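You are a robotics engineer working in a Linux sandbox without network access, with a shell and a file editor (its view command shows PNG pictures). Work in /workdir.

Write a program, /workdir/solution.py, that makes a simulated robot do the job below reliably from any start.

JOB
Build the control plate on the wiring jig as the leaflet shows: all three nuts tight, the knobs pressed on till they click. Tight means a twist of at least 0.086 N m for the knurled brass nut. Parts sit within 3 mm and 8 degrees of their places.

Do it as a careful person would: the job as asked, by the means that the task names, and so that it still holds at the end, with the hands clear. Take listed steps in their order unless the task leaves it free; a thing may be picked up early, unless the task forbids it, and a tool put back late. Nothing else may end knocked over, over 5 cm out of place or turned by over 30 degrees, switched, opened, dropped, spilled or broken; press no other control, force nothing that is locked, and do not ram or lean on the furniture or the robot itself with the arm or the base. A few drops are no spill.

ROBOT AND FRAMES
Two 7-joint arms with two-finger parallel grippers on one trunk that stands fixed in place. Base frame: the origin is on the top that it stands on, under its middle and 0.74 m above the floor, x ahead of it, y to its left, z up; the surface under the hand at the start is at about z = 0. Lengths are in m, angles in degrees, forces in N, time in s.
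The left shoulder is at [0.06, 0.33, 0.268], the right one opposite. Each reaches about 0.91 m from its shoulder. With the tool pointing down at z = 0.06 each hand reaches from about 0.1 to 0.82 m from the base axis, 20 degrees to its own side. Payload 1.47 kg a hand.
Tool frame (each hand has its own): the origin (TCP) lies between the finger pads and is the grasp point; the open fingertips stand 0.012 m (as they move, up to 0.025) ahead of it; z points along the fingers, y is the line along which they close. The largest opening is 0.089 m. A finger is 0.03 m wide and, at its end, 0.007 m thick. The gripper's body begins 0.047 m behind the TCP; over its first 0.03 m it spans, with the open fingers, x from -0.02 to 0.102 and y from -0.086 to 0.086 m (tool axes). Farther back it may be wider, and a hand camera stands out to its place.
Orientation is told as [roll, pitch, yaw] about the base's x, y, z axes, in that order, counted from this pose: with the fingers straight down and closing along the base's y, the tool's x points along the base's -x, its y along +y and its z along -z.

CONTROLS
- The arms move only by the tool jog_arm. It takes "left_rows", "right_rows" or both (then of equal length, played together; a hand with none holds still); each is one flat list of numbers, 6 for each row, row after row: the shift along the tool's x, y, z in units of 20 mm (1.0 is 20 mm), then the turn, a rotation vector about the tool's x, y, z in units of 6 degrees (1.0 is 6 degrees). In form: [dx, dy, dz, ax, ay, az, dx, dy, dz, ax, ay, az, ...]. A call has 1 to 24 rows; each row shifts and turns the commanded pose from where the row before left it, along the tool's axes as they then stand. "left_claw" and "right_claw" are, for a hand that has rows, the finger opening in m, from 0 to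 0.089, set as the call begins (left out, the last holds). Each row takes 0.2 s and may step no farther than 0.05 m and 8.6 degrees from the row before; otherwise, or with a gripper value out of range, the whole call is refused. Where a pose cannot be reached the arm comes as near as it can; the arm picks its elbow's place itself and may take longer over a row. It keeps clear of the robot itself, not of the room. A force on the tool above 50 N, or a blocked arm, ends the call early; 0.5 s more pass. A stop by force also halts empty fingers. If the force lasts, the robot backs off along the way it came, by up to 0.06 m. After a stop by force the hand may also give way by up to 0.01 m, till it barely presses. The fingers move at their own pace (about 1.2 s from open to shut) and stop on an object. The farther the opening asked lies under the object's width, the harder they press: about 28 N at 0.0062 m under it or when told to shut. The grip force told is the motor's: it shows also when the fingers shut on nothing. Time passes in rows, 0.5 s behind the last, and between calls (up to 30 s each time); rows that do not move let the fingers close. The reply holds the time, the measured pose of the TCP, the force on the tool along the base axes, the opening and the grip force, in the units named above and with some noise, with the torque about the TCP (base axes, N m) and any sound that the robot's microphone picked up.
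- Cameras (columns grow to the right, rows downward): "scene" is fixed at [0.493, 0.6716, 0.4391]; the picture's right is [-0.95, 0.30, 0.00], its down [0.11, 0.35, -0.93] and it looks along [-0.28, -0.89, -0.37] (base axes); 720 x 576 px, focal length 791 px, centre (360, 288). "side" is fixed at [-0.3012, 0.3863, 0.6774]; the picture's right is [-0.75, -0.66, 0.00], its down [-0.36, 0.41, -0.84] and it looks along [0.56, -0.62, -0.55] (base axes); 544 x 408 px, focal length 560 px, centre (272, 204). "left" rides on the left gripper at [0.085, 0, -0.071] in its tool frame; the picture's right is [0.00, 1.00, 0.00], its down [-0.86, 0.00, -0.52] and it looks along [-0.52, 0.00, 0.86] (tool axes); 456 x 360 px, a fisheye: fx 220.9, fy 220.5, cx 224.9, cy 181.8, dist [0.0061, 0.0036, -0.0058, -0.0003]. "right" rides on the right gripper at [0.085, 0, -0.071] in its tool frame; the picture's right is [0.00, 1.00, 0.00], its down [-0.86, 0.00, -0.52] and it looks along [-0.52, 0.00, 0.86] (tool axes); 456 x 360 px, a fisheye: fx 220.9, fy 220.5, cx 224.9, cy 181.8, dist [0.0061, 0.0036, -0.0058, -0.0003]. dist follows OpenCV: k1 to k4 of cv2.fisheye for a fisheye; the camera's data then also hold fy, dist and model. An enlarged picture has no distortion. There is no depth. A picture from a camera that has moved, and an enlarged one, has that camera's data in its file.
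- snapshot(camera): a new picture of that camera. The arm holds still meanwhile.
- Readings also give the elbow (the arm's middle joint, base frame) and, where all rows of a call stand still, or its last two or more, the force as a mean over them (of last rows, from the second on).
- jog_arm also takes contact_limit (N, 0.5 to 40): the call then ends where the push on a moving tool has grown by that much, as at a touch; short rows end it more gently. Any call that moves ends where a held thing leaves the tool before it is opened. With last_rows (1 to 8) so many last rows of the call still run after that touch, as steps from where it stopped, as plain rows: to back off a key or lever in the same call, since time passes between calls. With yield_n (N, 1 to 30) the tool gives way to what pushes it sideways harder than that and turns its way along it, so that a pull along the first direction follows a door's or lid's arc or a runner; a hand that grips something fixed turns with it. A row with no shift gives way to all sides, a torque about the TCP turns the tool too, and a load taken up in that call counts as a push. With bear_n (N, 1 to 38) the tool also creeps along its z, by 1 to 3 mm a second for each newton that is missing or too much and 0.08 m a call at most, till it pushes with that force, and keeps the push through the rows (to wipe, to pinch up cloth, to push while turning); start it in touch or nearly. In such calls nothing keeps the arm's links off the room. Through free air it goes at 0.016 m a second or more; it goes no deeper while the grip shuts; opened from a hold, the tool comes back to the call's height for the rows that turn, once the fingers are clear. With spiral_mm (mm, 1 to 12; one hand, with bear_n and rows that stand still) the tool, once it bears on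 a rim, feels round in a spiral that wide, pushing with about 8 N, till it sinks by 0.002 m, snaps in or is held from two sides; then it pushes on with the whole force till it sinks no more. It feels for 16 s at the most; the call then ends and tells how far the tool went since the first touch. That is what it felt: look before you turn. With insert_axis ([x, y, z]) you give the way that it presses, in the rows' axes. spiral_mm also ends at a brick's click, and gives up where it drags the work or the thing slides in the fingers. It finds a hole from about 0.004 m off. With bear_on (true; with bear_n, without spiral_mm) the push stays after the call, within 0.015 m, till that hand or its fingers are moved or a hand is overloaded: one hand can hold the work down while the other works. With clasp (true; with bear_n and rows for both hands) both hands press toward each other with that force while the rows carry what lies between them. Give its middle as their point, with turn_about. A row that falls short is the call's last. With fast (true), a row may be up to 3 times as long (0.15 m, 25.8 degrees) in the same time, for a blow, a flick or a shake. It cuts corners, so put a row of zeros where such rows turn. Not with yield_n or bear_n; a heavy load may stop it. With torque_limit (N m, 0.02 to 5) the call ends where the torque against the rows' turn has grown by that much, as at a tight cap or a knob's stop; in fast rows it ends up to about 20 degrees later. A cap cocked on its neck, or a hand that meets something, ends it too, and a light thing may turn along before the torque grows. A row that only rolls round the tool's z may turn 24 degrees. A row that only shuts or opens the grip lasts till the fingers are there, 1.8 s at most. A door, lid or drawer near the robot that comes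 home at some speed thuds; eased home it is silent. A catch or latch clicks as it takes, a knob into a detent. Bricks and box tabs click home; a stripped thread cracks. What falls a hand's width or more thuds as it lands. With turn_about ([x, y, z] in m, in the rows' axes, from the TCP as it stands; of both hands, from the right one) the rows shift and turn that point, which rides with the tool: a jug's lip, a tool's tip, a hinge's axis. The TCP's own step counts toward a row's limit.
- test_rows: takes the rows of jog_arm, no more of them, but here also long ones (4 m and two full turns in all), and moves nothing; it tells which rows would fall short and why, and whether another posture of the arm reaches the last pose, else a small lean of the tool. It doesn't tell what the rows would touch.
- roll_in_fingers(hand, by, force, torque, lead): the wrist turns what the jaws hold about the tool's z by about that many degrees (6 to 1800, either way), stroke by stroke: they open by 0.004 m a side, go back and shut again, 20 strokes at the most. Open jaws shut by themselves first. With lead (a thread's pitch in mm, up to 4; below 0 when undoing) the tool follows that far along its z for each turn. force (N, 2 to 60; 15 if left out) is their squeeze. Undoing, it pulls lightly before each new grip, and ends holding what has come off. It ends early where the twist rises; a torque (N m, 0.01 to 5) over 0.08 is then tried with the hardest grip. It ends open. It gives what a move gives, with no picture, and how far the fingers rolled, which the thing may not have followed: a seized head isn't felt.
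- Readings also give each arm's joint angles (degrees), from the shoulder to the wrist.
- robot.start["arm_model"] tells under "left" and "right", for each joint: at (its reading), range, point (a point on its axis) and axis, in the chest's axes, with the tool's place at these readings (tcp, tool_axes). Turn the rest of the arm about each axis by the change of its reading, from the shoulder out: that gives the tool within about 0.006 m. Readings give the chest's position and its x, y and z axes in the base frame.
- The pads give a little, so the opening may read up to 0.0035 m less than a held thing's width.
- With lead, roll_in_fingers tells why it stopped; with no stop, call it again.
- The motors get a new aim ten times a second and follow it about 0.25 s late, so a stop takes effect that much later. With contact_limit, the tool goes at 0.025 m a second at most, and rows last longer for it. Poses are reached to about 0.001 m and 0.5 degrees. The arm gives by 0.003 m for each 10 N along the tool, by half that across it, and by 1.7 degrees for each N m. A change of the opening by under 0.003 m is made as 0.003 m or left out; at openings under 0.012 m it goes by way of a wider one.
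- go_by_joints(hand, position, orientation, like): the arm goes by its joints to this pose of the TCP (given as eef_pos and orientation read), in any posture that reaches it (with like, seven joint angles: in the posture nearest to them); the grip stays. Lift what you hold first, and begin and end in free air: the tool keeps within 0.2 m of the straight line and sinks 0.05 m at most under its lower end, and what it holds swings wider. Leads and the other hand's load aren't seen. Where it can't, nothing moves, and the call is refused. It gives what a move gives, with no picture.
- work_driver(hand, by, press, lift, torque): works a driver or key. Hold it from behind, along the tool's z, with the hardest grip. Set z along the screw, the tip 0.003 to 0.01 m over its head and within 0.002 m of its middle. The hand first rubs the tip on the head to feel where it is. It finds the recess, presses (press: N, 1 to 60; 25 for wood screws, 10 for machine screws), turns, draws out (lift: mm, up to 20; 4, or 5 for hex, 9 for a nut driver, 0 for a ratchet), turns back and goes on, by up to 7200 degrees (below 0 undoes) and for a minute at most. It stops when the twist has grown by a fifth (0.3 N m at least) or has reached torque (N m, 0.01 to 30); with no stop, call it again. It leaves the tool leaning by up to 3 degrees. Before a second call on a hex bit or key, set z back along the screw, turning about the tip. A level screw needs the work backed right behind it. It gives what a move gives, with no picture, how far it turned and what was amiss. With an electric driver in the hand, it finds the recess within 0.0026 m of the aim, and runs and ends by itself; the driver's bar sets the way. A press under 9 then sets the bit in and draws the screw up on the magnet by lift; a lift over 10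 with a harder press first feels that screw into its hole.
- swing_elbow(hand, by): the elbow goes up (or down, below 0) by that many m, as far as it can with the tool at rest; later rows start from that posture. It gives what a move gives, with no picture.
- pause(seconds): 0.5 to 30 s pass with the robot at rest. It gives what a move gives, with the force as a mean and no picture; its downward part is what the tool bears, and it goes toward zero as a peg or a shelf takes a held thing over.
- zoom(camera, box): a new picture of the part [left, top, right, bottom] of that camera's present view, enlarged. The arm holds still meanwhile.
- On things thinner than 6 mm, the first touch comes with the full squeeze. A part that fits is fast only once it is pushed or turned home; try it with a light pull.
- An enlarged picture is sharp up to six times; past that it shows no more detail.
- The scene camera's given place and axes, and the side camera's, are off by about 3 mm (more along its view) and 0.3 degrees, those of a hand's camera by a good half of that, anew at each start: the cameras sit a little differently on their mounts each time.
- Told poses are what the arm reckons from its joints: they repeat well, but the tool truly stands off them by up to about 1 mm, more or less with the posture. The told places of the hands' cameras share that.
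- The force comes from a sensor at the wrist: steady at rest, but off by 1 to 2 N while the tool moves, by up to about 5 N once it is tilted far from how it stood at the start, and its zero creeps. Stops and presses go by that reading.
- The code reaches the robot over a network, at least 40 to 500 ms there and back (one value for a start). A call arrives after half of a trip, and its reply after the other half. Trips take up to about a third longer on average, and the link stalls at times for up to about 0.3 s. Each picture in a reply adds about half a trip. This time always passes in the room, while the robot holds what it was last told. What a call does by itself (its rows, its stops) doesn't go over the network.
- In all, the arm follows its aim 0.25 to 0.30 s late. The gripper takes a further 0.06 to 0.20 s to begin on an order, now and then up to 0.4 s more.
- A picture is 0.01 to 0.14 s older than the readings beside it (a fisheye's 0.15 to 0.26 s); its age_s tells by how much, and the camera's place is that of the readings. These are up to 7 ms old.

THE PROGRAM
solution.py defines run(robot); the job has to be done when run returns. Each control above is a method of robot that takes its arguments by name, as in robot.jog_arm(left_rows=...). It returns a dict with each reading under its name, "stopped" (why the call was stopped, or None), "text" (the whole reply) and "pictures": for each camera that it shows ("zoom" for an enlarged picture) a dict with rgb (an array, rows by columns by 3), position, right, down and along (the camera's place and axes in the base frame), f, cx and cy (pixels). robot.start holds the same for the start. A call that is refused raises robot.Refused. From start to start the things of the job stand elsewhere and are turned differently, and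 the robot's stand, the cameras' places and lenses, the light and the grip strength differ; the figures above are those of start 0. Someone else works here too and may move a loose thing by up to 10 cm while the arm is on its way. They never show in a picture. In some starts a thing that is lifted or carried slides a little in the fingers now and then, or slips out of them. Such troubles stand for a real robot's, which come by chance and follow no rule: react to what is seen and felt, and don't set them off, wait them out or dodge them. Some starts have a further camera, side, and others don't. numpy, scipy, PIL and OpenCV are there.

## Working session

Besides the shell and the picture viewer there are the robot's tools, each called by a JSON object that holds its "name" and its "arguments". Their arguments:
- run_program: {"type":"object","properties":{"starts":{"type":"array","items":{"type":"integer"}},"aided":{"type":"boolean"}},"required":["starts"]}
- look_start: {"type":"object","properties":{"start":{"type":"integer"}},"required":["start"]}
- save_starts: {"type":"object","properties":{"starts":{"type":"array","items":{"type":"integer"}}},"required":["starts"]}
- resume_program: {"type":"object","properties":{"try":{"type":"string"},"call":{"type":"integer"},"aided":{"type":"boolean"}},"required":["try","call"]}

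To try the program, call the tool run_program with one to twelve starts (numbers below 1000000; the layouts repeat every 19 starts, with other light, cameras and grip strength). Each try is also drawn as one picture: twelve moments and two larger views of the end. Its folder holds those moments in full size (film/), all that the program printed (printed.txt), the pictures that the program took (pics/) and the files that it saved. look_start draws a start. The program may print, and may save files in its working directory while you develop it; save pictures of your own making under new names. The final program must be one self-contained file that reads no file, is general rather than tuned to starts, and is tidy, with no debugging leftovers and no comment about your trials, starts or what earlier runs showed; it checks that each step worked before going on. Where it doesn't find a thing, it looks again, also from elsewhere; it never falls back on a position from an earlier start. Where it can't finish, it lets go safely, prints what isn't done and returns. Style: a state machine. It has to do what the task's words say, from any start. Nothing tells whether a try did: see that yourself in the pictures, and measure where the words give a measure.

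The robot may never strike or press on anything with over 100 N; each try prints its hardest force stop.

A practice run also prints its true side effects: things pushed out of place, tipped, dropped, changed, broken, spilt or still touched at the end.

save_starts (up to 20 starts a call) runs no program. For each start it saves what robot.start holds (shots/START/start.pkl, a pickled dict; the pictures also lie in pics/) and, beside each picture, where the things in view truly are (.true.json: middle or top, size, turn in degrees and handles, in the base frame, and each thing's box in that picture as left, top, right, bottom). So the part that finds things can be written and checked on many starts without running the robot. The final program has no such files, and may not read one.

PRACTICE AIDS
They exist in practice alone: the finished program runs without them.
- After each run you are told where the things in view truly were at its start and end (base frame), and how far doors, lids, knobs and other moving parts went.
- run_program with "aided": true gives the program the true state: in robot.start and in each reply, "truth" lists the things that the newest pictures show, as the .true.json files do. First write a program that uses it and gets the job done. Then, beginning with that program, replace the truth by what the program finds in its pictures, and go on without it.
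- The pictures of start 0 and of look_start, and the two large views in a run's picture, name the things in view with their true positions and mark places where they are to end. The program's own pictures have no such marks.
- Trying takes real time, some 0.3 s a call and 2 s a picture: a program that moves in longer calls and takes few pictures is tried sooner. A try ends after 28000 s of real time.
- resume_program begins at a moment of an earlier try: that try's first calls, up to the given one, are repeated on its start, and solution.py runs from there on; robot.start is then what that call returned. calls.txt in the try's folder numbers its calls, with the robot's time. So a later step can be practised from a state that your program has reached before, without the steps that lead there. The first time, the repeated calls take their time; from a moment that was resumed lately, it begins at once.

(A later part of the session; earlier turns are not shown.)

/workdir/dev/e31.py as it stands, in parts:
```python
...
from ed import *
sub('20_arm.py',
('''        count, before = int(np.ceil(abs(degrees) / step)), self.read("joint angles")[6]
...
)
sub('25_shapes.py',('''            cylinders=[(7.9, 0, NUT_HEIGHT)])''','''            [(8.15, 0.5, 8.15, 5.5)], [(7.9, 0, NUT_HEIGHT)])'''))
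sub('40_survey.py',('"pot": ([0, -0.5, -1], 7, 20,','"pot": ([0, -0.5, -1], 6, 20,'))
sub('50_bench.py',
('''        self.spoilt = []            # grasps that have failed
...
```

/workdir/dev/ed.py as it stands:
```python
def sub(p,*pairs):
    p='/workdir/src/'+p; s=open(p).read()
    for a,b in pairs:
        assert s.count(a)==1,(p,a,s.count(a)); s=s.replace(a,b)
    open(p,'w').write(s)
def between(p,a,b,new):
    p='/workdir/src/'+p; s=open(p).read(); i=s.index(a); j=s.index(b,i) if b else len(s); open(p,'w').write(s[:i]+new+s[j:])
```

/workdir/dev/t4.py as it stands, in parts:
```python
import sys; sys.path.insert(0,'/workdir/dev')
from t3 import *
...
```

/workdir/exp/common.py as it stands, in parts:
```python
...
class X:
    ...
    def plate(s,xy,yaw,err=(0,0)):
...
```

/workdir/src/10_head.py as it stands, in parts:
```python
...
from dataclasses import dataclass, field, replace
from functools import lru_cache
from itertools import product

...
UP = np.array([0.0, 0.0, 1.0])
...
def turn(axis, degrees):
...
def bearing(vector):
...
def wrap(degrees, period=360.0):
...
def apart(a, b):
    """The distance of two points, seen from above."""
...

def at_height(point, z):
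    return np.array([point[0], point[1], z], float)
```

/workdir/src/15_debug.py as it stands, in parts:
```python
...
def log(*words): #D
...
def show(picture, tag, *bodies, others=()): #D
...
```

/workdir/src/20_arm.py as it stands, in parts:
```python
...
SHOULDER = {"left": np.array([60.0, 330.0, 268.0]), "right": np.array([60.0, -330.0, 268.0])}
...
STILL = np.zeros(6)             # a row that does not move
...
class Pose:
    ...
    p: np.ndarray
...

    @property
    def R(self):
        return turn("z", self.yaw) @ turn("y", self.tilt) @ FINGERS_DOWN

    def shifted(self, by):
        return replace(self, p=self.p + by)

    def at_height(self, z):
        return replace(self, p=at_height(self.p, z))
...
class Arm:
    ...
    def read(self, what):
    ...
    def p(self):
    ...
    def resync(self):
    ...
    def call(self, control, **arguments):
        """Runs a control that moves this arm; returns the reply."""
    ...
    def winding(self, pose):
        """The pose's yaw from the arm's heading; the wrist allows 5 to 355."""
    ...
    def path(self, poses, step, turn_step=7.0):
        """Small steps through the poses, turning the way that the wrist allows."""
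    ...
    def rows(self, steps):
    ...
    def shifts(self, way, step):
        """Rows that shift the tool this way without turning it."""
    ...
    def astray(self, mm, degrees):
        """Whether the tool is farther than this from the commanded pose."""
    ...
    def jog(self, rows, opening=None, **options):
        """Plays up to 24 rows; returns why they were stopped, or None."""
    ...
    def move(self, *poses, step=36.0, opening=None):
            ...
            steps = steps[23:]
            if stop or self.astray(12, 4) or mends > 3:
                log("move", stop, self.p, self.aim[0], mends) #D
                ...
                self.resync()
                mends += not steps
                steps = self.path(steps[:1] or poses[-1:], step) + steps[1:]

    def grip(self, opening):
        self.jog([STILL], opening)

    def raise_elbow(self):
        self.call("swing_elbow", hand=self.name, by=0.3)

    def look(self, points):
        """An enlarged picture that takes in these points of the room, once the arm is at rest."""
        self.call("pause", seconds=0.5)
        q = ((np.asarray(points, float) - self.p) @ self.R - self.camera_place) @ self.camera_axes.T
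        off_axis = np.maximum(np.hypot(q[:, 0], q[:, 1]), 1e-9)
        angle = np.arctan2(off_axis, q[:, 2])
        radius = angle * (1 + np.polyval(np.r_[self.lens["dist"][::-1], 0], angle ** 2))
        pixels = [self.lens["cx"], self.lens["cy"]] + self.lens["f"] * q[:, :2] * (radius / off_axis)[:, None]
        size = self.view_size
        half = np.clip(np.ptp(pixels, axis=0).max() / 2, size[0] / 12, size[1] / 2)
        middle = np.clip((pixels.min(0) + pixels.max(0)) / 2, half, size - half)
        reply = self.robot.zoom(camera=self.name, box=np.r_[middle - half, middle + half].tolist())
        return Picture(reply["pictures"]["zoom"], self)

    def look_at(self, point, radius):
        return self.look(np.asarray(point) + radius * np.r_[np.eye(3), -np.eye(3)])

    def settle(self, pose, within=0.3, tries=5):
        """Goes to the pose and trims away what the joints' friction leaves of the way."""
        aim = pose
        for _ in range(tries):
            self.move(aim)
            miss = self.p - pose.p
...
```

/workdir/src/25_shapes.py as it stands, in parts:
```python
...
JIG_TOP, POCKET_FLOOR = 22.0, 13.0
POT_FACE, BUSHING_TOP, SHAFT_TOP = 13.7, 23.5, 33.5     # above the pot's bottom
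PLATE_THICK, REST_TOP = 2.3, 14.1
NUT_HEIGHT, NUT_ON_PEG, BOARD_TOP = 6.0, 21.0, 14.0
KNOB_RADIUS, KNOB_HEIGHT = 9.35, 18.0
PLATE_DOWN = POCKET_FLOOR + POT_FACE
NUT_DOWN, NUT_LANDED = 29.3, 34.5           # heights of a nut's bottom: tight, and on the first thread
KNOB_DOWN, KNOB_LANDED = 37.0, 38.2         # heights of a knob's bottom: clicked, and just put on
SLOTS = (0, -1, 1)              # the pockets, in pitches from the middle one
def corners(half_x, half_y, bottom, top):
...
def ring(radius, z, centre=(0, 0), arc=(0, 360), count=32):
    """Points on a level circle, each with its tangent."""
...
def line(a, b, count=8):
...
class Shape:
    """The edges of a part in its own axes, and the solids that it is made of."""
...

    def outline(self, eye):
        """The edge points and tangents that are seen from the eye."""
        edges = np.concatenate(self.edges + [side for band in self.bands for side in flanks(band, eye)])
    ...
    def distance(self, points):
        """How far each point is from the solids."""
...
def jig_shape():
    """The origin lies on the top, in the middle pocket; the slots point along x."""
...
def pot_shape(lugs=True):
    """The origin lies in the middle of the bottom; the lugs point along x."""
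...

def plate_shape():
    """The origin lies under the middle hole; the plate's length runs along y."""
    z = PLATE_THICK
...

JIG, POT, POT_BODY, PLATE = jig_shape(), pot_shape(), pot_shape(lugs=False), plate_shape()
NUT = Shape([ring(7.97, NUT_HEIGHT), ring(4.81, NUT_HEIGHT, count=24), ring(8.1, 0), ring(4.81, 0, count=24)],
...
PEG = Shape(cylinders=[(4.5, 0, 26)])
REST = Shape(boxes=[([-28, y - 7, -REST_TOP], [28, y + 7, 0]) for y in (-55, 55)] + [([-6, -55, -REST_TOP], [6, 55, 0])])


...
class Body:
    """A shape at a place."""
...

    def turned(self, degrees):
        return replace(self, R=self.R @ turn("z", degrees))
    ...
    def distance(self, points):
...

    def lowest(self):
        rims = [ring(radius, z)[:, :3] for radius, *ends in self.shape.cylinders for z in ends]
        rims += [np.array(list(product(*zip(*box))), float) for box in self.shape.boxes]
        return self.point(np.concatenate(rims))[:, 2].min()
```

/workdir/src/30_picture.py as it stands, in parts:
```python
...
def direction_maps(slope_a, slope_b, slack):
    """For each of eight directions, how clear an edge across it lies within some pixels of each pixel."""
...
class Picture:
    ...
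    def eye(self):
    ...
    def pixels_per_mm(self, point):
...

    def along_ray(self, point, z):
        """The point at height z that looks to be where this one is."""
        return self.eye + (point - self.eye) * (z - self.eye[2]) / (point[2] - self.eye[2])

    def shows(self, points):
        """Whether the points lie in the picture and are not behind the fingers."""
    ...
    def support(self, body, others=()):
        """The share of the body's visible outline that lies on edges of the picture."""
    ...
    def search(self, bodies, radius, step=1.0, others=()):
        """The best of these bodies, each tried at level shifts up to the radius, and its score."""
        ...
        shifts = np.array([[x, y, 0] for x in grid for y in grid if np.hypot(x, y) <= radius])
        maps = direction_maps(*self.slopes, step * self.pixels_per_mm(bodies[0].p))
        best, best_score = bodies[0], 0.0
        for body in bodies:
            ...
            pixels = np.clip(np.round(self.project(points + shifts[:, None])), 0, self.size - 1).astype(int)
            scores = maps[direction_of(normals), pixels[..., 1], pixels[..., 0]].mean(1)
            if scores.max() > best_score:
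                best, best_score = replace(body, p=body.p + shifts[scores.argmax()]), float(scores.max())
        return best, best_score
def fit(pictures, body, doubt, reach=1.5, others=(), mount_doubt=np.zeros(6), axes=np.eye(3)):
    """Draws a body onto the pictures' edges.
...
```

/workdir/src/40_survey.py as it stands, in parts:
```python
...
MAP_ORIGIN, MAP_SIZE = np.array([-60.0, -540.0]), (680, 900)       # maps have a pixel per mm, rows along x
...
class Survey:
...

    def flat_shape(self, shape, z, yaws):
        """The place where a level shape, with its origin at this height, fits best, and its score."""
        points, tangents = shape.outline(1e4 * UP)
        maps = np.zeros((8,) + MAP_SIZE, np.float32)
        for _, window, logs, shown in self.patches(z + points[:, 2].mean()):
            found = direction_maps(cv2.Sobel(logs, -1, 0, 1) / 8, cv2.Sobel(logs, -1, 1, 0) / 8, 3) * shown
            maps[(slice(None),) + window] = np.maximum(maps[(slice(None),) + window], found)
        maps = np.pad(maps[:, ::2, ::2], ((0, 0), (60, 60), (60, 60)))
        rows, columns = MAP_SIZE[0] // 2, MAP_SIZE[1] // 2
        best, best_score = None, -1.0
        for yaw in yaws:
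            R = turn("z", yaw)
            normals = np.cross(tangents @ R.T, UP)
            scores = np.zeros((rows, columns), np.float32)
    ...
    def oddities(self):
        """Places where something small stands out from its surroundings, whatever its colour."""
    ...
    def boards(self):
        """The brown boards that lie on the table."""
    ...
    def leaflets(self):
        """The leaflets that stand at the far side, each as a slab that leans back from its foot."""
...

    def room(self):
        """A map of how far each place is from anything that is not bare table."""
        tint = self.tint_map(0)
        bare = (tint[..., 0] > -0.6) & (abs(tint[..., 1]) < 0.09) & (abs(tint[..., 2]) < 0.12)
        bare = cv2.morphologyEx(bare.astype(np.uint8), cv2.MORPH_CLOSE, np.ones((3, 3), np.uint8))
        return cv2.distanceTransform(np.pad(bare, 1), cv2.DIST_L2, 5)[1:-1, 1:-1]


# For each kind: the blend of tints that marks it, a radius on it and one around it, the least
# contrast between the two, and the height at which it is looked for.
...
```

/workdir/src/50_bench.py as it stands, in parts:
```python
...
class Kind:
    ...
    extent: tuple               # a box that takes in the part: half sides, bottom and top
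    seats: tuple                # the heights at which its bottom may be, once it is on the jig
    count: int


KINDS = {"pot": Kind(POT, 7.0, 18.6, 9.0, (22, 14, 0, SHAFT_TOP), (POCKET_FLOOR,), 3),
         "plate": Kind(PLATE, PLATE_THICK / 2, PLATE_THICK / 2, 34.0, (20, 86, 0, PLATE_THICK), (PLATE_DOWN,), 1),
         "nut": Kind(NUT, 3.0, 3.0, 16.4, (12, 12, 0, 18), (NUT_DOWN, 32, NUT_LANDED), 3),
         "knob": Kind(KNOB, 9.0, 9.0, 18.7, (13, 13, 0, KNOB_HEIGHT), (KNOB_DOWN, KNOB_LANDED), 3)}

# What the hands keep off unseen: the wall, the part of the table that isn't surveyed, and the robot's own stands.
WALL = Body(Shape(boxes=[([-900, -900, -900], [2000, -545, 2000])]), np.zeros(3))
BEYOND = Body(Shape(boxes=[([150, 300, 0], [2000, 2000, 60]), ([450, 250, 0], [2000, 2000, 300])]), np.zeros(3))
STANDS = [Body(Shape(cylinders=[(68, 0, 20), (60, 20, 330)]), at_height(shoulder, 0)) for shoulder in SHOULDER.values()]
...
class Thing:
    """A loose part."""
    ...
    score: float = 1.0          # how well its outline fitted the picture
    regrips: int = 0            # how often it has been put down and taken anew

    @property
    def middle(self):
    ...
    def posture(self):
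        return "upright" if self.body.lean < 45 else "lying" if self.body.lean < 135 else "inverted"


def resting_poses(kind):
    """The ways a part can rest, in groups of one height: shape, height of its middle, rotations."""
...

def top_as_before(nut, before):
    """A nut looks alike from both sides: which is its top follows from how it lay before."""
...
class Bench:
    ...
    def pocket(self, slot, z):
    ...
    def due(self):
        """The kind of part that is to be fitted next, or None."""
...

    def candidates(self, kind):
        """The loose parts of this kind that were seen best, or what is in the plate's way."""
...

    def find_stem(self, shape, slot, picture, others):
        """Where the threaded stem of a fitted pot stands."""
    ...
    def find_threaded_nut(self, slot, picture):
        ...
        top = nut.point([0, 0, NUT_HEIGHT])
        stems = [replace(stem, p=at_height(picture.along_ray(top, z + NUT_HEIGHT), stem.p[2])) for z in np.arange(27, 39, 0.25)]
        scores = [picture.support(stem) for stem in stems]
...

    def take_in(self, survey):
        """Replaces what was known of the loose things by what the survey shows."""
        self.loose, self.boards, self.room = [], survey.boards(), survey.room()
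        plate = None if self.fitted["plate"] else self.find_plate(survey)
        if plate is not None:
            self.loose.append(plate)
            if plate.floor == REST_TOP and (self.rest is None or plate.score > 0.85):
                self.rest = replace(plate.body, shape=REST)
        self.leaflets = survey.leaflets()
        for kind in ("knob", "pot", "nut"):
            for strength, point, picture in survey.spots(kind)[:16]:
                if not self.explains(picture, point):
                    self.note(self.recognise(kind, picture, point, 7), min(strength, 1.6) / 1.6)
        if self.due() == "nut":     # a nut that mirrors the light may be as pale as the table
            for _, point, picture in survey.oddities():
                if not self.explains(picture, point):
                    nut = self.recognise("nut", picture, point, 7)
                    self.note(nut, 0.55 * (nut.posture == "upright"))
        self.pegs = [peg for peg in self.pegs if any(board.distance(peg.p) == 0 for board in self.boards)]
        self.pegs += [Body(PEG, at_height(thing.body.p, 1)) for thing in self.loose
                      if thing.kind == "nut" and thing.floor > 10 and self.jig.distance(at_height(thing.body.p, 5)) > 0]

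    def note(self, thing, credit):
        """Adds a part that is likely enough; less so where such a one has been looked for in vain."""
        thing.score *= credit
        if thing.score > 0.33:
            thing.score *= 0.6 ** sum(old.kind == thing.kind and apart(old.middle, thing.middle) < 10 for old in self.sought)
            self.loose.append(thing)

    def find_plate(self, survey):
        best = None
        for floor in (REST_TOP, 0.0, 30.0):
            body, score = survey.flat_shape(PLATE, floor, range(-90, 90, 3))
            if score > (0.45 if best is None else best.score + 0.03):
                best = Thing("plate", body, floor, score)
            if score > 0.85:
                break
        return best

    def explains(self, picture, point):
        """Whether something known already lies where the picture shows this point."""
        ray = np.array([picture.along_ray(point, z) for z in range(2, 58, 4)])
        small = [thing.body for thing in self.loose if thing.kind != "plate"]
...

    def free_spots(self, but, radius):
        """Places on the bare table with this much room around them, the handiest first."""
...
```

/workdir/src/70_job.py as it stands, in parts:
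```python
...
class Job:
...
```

View /workdir/view/m1.png

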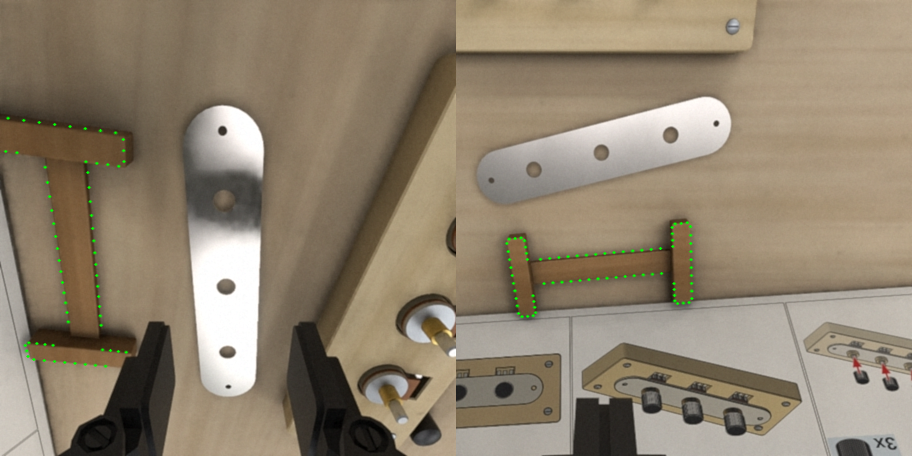

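```bash
cd /workdir; cp -r src dev/src_030; cat > /tmp/e1.py <<'E'
import sys; sys.path.insert(0,'/workdir/dev')
from ed import *
sub('10_head.py',('from functools import lru_cache\nfrom itertools import product','from functools import cached_property, lru_cache\nfrom itertools import chain, product'),
('''def at_height(point, z):
    return np.array([point[0], point[1], z], float)
''','''def at_height(point, z):
    return np.array([point[0], point[1], z], float)


def along_ray(eye, point, z):
    """The point at height z that looks, from the eye, to be where this one is."""
    return eye + (point - eye) * (z - eye[2]) / (point[2] - eye[2])
'''))
sub('20_arm.py',('''            if stop or self.astray(12, 4) or mends > 3:''','''            if stop or self.astray(12, 4) or mends == 3 and self.astray(3.5, 1.5):'''),
('''                mends += not steps
                steps = self.path(steps[:1] or poses[-1:], step) + steps[1:]
''','''                mends += not steps
                steps = self.path(steps[:1] or poses[-1:], step) + steps[1:] if mends <= 3 else []

    def strive(self, *poses):
        """Goes toward each pose in turn, a little at a time, as far as the arm can."""
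        for pose in poses:
            for _ in range(12):
                steps = self.path([pose], 30)
                self.jog(self.rows(steps[:6]) + [STILL])
                self.resync()
                if len(steps) <= 6:
                    break

    @property
    def contorted(self):
        """Whether the wrist has flipped over, which takes away the usual range of its winding."""
        joints = self.read("joint angles")
        return joints[5] < 0 or abs(joints[4]) > 100

    def take_plain_posture(self, pose):
        """Goes by the joints to an upright pose high over the table, the elbow up and the wrist unflipped."""
        side = 1 if self.name == "left" else -1
        like = [-side * bearing(pose.p - self.shoulder), -14, 0, 107, 0, 87, side * (self.winding(pose) - 180)]
        try:
            self.call("go_by_joints", hand=self.name, position=(pose.p / 1000).tolist(),
                      orientation=[0, 0, wrap(pose.yaw)], like=like)
        except self.robot.Refused as refusal:
            print(f"The {self.name} arm keeps its posture: {refusal}")
        self.resync()
        log("posture", self.read("joint angles"), self.p) #D
'''),
('''    def raise_elbow(self):
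        self.call("swing_elbow", hand=self.name, by=0.3)

''',''))
sub('25_shapes.py',('''    def outline(self, eye):
        """The edge points and tangents that are seen from the eye."""''','''    @cached_property
    def hull(self):
        """Points on the outside of the solids."""
        rims = [ring(radius, z, count=24)[:, :3] for radius, *ends in self.cylinders for z in ends]
        grids = [list(product(*[np.linspace(a, b, int(np.ceil((b - a) / 8)) + 1) for a, b in zip(*box)]))
                 for box in self.boxes]
        return np.concatenate(rims + grids)

    def outline(self, eye):
        """The edge points and tangents that are seen from the eye."""'''),
('''def plate_shape():
    """The origin lies under the middle hole; the plate's length runs along y."""''','''def rest_shape():
    """Two feet and a low spine; the origin lies between the feet's tops, and the spine runs along y."""
    edges = []
    for side in (-1, 1):
        edges += [line([-28, 61 * side, 0], [28, 61 * side, 0], 10), line([8 * side, -45, -10], [8 * side, 45, -10], 14)]
        for y in (-1, 1):
            edges += [line([10 * side, 49 * y, 0], [28 * side, 49 * y, 0], 4),
                      line([28 * side, 49 * y, 0], [28 * side, 61 * y, 0], 3)]
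    feet = [([-28, y - 6, -REST_TOP], [28, y + 6, 0]) for y in (-55, 55)]
    return Shape(edges, boxes=feet + [([-8, -55, -REST_TOP], [8, 55, -10])])


def plate_shape():
    """The origin lies under the middle hole; the plate's length runs along y."""'''),
('JIG, POT, POT_BODY, PLATE = jig_shape(), pot_shape(), pot_shape(lugs=False), plate_shape()','JIG, POT, POT_BODY, PLATE, REST = jig_shape(), pot_shape(), pot_shape(lugs=False), plate_shape(), rest_shape()'),
('''REST = Shape(boxes=[([-28, y - 7, -REST_TOP], [28, y + 7, 0]) for y in (-55, 55)] + [([-6, -55, -REST_TOP], [6, 55, 0])])
''',''),
('''    def turned(self, degrees):''','''    @property
    def hull(self):
        return self.point(self.shape.hull)

    def shifted(self, by):
        return replace(self, p=self.p + by)

    def turned(self, degrees):'''),
('''
    def lowest(self):
        rims = [ring(radius, z)[:, :3] for radius, *ends in self.shape.cylinders for z in ends]
        rims += [np.array(list(product(*zip(*box))), float) for box in self.shape.boxes]
        return self.point(np.concatenate(rims))[:, 2].min()
''',''))
sub('30_picture.py',('''    def along_ray(self, point, z):
        """The point at height z that looks to be where this one is."""
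        return self.eye + (point - self.eye) * (z - self.eye[2]) / (point[2] - self.eye[2])

''',''),
('''cv2.Sobel(logs, -1, 0, 1) / 8

''','''cv2.Sobel(logs, -1, 0, 1) / 8
        self.maps = {}

'''),
('''        maps = direction_maps(*self.slopes, step * self.pixels_per_mm(bodies[0].p))
''','''        slack = round(2 * step * self.pixels_per_mm(bodies[0].p)) / 2
        if slack not in self.maps:
            self.maps[slack] = direction_maps(*self.slopes, slack)
'''),
('scores = maps[direction_of','scores = self.maps[slack][direction_of'),
('replace(body, p=body.p + shifts[scores.argmax()])','body.shifted(shifts[scores.argmax()])'))
sub('40_survey.py',('''    def flat_shape(self, shape, z, yaws):
        """The place where a level shape, with its origin at this height, fits best, and its score."""
        points, tangents = shape.outline(1e4 * UP)
''','''    def flat_shape(self, shape, z, yaws, rolls=(0,)):
        """The place where a shape, with its origin at this height, fits best, and its score."""
        points, tangents = shape.outline(1e4 * UP)
'''),
('''        for yaw in yaws:
            R = turn("z", yaw)
''','''        for roll, yaw in product(rolls, yaws):
            R = turn("yz", (roll, yaw))
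'''),
('''    def room(self):
        """A map of how far each place is from anything that is not bare table."""''','''    def room(self, known):
        """A map of how far each place is from anything that is not bare table, leaving out the known bodies."""'''),
('''np.ones((3, 3), np.uint8))
        return cv2.distanceTransform''','''np.ones((3, 3), np.uint8))
        for body in known:
            hull = cv2.convexHull(np.int32(body.hull[:, 1::-1] - MAP_ORIGIN[::-1]))
            cv2.polylines(cv2.fillConvexPoly(bare, hull, 1), [hull], True, 1, 24)
        return cv2.distanceTransform'''))

# ---- bench
sub('50_bench.py',('''    seats: tuple                # the heights at which its bottom may be, once it is on the jig
''','''    leans: tuple                # at which it can rest on level ground
    seats: tuple                # the heights at which its bottom may be, once it is on the jig
'''),
('(22, 14, 0, SHAFT_TOP), (POCKET','(22, 14, 0, SHAFT_TOP), (0, 90, 113), (POCKET'),
('(20, 86, 0, PLATE_THICK), (PLATE_DOWN','(20, 86, 0, PLATE_THICK), (0,), (PLATE_DOWN'),
('(12, 12, 0, 18), (NUT_DOWN','(12, 12, 0, 18), (0, 90), (NUT_DOWN'),
('''(13, 13, 0, KNOB_HEIGHT), (KNOB_DOWN, KNOB_LANDED), 3)}
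''','''(13, 13, 0, KNOB_HEIGHT), (0, 90, 180), (KNOB_DOWN, KNOB_LANDED), 3)}
PROPPED = (20, 40, 65, 135, 160)        # leans of a part that has fallen against something
IN_POCKET = (POCKET_FLOOR, 17.0)        # the heights of a pot in a pocket: seated, and with its lugs on the rim
'''),
('''BEYOND = Body''','''TABLE = Body(Shape(boxes=[([-900, -900, -900], [2000, 2000, 0])]), np.zeros(3))
BEYOND = Body'''),
('# What the hands keep off unseen: the wall, the part of the table that isn\'t surveyed, and the robot\'s own stands.',
 '# What the hands keep off unseen: the wall, the table, its part that isn\'t surveyed, and the robot\'s own stands.'),
('''    regrips: int = 0            # how often it has been put down and taken anew
''','''    regrips: int = 0            # how often it has been put down and taken anew
    eye: np.ndarray = None      # from where the survey saw it
'''),
('''"lying" if self.body.lean < 135 else "inverted"
''','''"lying" if self.body.lean < 150 else "inverted"

    def sighted_at(self, z):
        """Where its middle is if that lies at this height, along the line on which it was seen."""
        return at_height(self.middle, z) if self.eye is None else along_ray(self.eye, self.middle, z)
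'''))
between('50_bench.py','def resting_poses','def top_as_before','''def resting(kind, R, point, floor):
    """A part that is turned like this, with its middle over the point and its lowest edge on the floor."""
    body = Body(POT_BODY if kind == "pot" else KINDS[kind].shape, -KINDS[kind].middle * R[:, 2], R)
    return body.shifted(at_height(point, floor - body.hull[:, 2].min()))


def comes_to_rest(kind, body, floor):
    """How a part will stand when it is let go like this."""
    lean = min(KINDS[kind].leans + (180,) * (kind == "nut"), key=lambda lean: abs(lean - body.lean))
    R = turn("yz", (lean, bearing(body.R[:, 2]) if lean % 180 else body.yaw))
    rested = resting(kind, R, body.point([0, 0, KINDS[kind].middle]), floor)
    return rested if lean % 180 else replace(rested, shape=body.shape)


''')
between('50_bench.py','    def candidates','    def find_stem','''    def best_seen(self, kind):
        """The loose parts of this kind that were seen best, as many as are still needed."""
        parts = sorted((thing for thing in self.loose if thing.kind == kind), key=lambda thing: -thing.score)
        return parts[:KINDS[kind].count - len(self.fitted[kind])]

    def candidates(self, kind):
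        """The parts to take next: those of this kind, but first what lies on the jig or on the plate."""
        parts = [thing for name in KINDS for thing in self.best_seen(name) if name == kind or thing.score > 0.45]
        on_jig = [thing for thing in parts if thing.middle[2] > JIG_TOP - 3 and self.jig.distance(at_height(thing.middle, 0)) == 0]
        parts = on_jig or [thing for thing in parts if thing.kind == kind]
        plates = [thing for thing in parts if thing.kind == "plate"]
        riders = [thing for thing in self.loose for plate in plates if abs(thing.floor - plate.body.p[2] - PLATE_THICK) < 1
                  and plate.body.distance(at_height(thing.middle, thing.floor)) < 2]
        return riders or plates or parts

    def built(self):
        return [body for bodies in self.fitted.values() for body in bodies.values()]

    def props(self):
        """What a loose part may stand on or lean against."""
        plates = [thing.body for thing in self.loose if thing.kind == "plate"] + list(self.fitted["plate"].values())
        return [self.jig] + [self.rest] * (self.rest is not None) + self.boards + plates

    def obstacles(self, but=None):
        fixed = [self.jig, WALL, BEYOND] + [self.rest] * (self.rest is not None) + STANDS + self.boards + self.leaflets
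        return fixed + self.pegs + self.built() + [thing.body for thing in self.loose if thing is not but]

    def floors(self, sighted, middle):
        """The heights on which a sighted part may stand, if its middle is this far above them."""
        floors = [0.0]
        for prop in self.props():
            top = float(prop.hull[:, 2].max()) if prop.shape is not JIG else JIG_TOP
            point = sighted.sighted_at(top + middle)
            if prop.distance(at_height(point, top - 1)) < 2:
                floors += [top] + [NUT_ON_PEG] * (sighted.kind == "nut" and top == BOARD_TOP)
                if sighted.kind == "pot" and min(apart(point, self.pocket(slot, 0)) for slot in SLOTS) < 15:
                    floors += IN_POCKET
        return floors

    def hypotheses(self, sighted, picture, radius, leans):
        """For each lean and each floor, the pose of a sighted part that fits the picture best."""
        kind, step = sighted.kind, max(0.6, 1.6 / picture.pixels_per_mm(sighted.middle))
        near = self.props() + [body for body in self.built() if body.shape is not PLATE]
        near = [body for body in near if body.distance(sighted.middle) < 45]
        for lean in leans:
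            rotations = [turn("yz", (lean, yaw)) for yaw in (range(0, 360, 15) if lean % 180 else [0])]
            middle = Thing(kind, resting(kind, rotations[0], np.zeros(3), 0), 0).middle[2]
            for floor in self.floors(sighted, middle):
                centre = sighted.sighted_at(floor + middle)
                body, _ = picture.search([resting(kind, R, centre, floor) for R in rotations], radius, step, near)
                doubt = [2, 2, 0, 5, 5, 8] if lean % 180 else [2, 2, 0, 0, 0, 8 * (kind == "pot")]
                if kind == "pot":
                    body = replace(fit([picture], body, doubt, others=near) if lean else body, shape=POT)
                    body, _ = picture.search([body.turned(yaw) for yaw in range(0, 360, 8)], step, step, near)
                thing = Thing(kind, fit([picture], body, doubt, others=near), floor, eye=sighted.eye)
                gaps = [body.distance(thing.middle) for body in near if not (body is self.jig and floor in IN_POCKET)]
                if min(gaps, default=99) > max(2.5, KINDS[kind].middle - 2):
                    thing.score = picture.support(thing.body, near) - 0.08 * (lean == 180 or lean in PROPPED)
                    yield thing, min(0.03 * apart(thing.middle, centre), 0.2)

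    def recognise(self, sighted, picture, radius):
        """The pose of a sighted part that fits the picture best and keeps near its line of sight."""
        rated = [(replace(sighted, score=0.0), 1.0), *self.hypotheses(sighted, picture, radius, KINDS[sighted.kind].leans)]
        if max(thing.score for thing, _ in rated) < 0.7 and min(prop.distance(sighted.middle) for prop in self.props()) < 16:
            rated += self.hypotheses(sighted, picture, radius, PROPPED[:3] if sighted.kind == "nut" else PROPPED)
        return max(rated, key=lambda entry: entry[0].score - entry[1])[0]

    def recognise_plate(self, thing, picture):
        """The plate near where it was thought to be; off its rest it may lie at any height and aslant."""
        others, was = [other.body for other in self.loose if other is not thing], thing.body
        body, _ = picture.search([was.turned(yaw) for yaw in range(-4, 5)], 8, 1, others)
        body = fit([picture], body, [2, 2, 0.3, 0, 0, 2], others=others)
        if picture.support(body, others) > 0.7:
            return Thing("plate", body, thing.floor, picture.support(body, others))
        others += [self.jig] + self.built()
        guesses = [Body(PLATE, thing.sighted_at(z), turn("xyz", (pitch, roll, was.yaw)))
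                   for z, pitch, roll in product(range(0, 50, 4), range(-15, 16, 3), range(-60, 61, 15))]
        guesses = [guess for guess in guesses if guess.hull[:, 2].min() > -4]
        body = fit([picture], picture.search(guesses, 7, 1.5, others)[0], [3, 3, 5, 8, 8, 3], reach=3, others=others)
        on_jig = self.jig.distance(at_height(body.p, 0)) < 20 and body.hull[:, 2].min() > JIG_TOP - 4
        return Thing("plate", body, JIG_TOP * on_jig, picture.support(body, others))

    def look_again(self, thing, arm):
        """Corrects what is known of a loose part by a close picture; tells whether it is still there."""
        if thing.kind == "plate":
            picture = arm.look(thing.body.point(1.15 * corners(*KINDS["plate"].extent)))
            seen = self.recognise_plate(thing, picture)
        else:
            picture = arm.look_at(thing.middle, 14 + max(KINDS[thing.kind].extent[:2]))
            seen = self.recognise(thing, picture, 12)
        log(f"look {thing.kind} lean {seen.body.lean:.0f} to {bearing(seen.body.R[:, 2]):.0f} {seen.middle} moved {seen.middle - thing.middle} yaw {seen.body.yaw:.0f} floor {seen.floor:.0f} s{seen.score:.2f}") #D
        show(picture, "look", seen.body) #D
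        if 0.4 < seen.score < thing.score - 0.15 and thing.posture == "lying" and apart(seen.middle, thing.middle) < 3:
            return True         # seen from one end, a lying part shows its bearing less well than it did before
        if seen.score < 0.52:
            return False
        thing.body = top_as_before(seen, thing) if thing.kind == "nut" else seen.body
        thing.floor, thing.score = seen.floor, seen.score
        return True

''')
sub('50_bench.py',('at_height(picture.along_ray(top, z + NUT_HEIGHT), stem.p[2]))','at_height(along_ray(picture.eye, top, z + NUT_HEIGHT), stem.p[2]))'),
('picture.along_ray(point, z) for z in range(2, 58, 4)','along_ray(picture.eye, point, z) for z in range(2, 58, 4)'))
between('50_bench.py','    def take_in','    def explains','''    def take_in(self, survey):
        """Replaces what was known of the loose things by what the survey shows."""
        self.loose, self.boards, self.leaflets = [], survey.boards(), survey.leaflets()
        rest, score = survey.flat_shape(REST, REST_TOP, range(-90, 90, 3))
        log(f"rest {rest.p} {rest.yaw:.0f} s{score:.2f}") #D
        if score > 0.7:
            self.rest = rest
        if not self.fitted["plate"]:
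            self.find_plate(survey)
        for kind in ("knob", "pot", "nut"):
            for strength, point, picture in survey.spots(kind)[:16]:
                self.note(kind, point, picture, min(strength, 1.6) / 1.6)
        if self.due() == "nut":     # a nut that mirrors the light may be as pale as the table
            for _, point, picture in survey.oddities():
                self.note("nut", point, picture, 0.55, postures=("upright",))
        self.pegs = [peg for peg in self.pegs if any(board.distance(peg.p) == 0 for board in self.boards)]
        self.pegs += [Body(PEG, at_height(thing.body.p, 1)) for thing in self.loose
                      if thing.kind == "nut" and thing.floor in (BOARD_TOP, NUT_ON_PEG)]
        self.room = survey.room([thing.body for thing in self.loose if thing.score > 0.5])

    def note(self, kind, point, picture, credit, postures=("upright", "lying", "inverted")):
        """Adds the part at a spot of the survey, if it is likely enough; less so where one was looked for in vain."""
        if self.explains(picture, point):
            return
        spot = Thing(kind, Body(KINDS[kind].shape, point - KINDS[kind].middle * UP), 0.0, eye=picture.eye)
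        thing = self.recognise(spot, picture, 7)
        thing.score *= credit
        if thing.score > 0.33 and thing.posture in postures:
            thing.score *= 0.6 ** sum(old.kind == kind and apart(old.middle, thing.middle) < 10 for old in self.sought)
            self.loose.append(thing)

    def find_plate(self, survey):
        """From above, the plate's height hardly shows: it is taken to lie level, as low as other things let it."""
        found = [survey.flat_shape(PLATE, REST_TOP, range(-90, 90, 3))]
        if found[0][1] < 0.7:
            found += [survey.flat_shape(PLATE, 40, range(-90, 90, 3)), survey.flat_shape(PLATE, 11, range(-90, 90, 3), (-45, 45))]
        body, score = max(found, key=lambda entry: entry[1])
        log(f"plate {[(b.p, round(b.yaw), round(s, 2)) for b, s in found]}") #D
        if score > 0.45:
            self.rest = self.rest or Body(REST, at_height(body.p, REST_TOP), turn("z", body.yaw))
            for floor in (0.0, REST_TOP, JIG_TOP, PLATE_DOWN, POCKET_FLOOR + SHAFT_TOP):
                body = Body(PLATE, at_height(body.p, floor), turn("z", body.yaw))
                inner = body.point(PLATE.hull * [0.7, 0.95, 0] + 1.5 * UP)
                if all(other.distance(inner).min() > 0 for other in [self.jig, self.rest] + self.boards + self.built()):
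                    break
            self.loose.append(Thing("plate", body, floor, score))

''')
between('50_bench.py','    def free_spots',None,'''    def room_at(self, points):
        """How far each of these places on the table is from anything else."""
        cells = np.clip(np.round(points[:, :2] - MAP_ORIGIN).astype(int), 0, np.array(MAP_SIZE) - 1)
        low = np.c_[points[:, :2], np.full(len(points), 3.0)]
        return np.min([self.room[tuple(cells.T)]] + [body.distance(low) for body in self.obstacles()], axis=0)

    def free_spots(self, radius):
        """Places on the bare table with this much room around them, the handiest first."""
        spots = np.array([[x, y, 0.0] for x in range(160, 460, 20) for y in range(-320, 200, 20)])
        room, reach = self.room_at(spots), np.hypot(*(spots - SHOULDER["left"])[:, :2].T)
        cost = abs(reach - 430) / 8 - np.minimum(room, radius + 45)
        chosen = []
        for k in np.argsort(cost):
            if room[k] > radius and 260 < reach[k] < 640 and all(apart(spots[k], other) > 55 for other in chosen):
                chosen.append(spots[k])
        return chosen
''')
E
python3 /tmp/e1.py
```

```text
(no output)
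```

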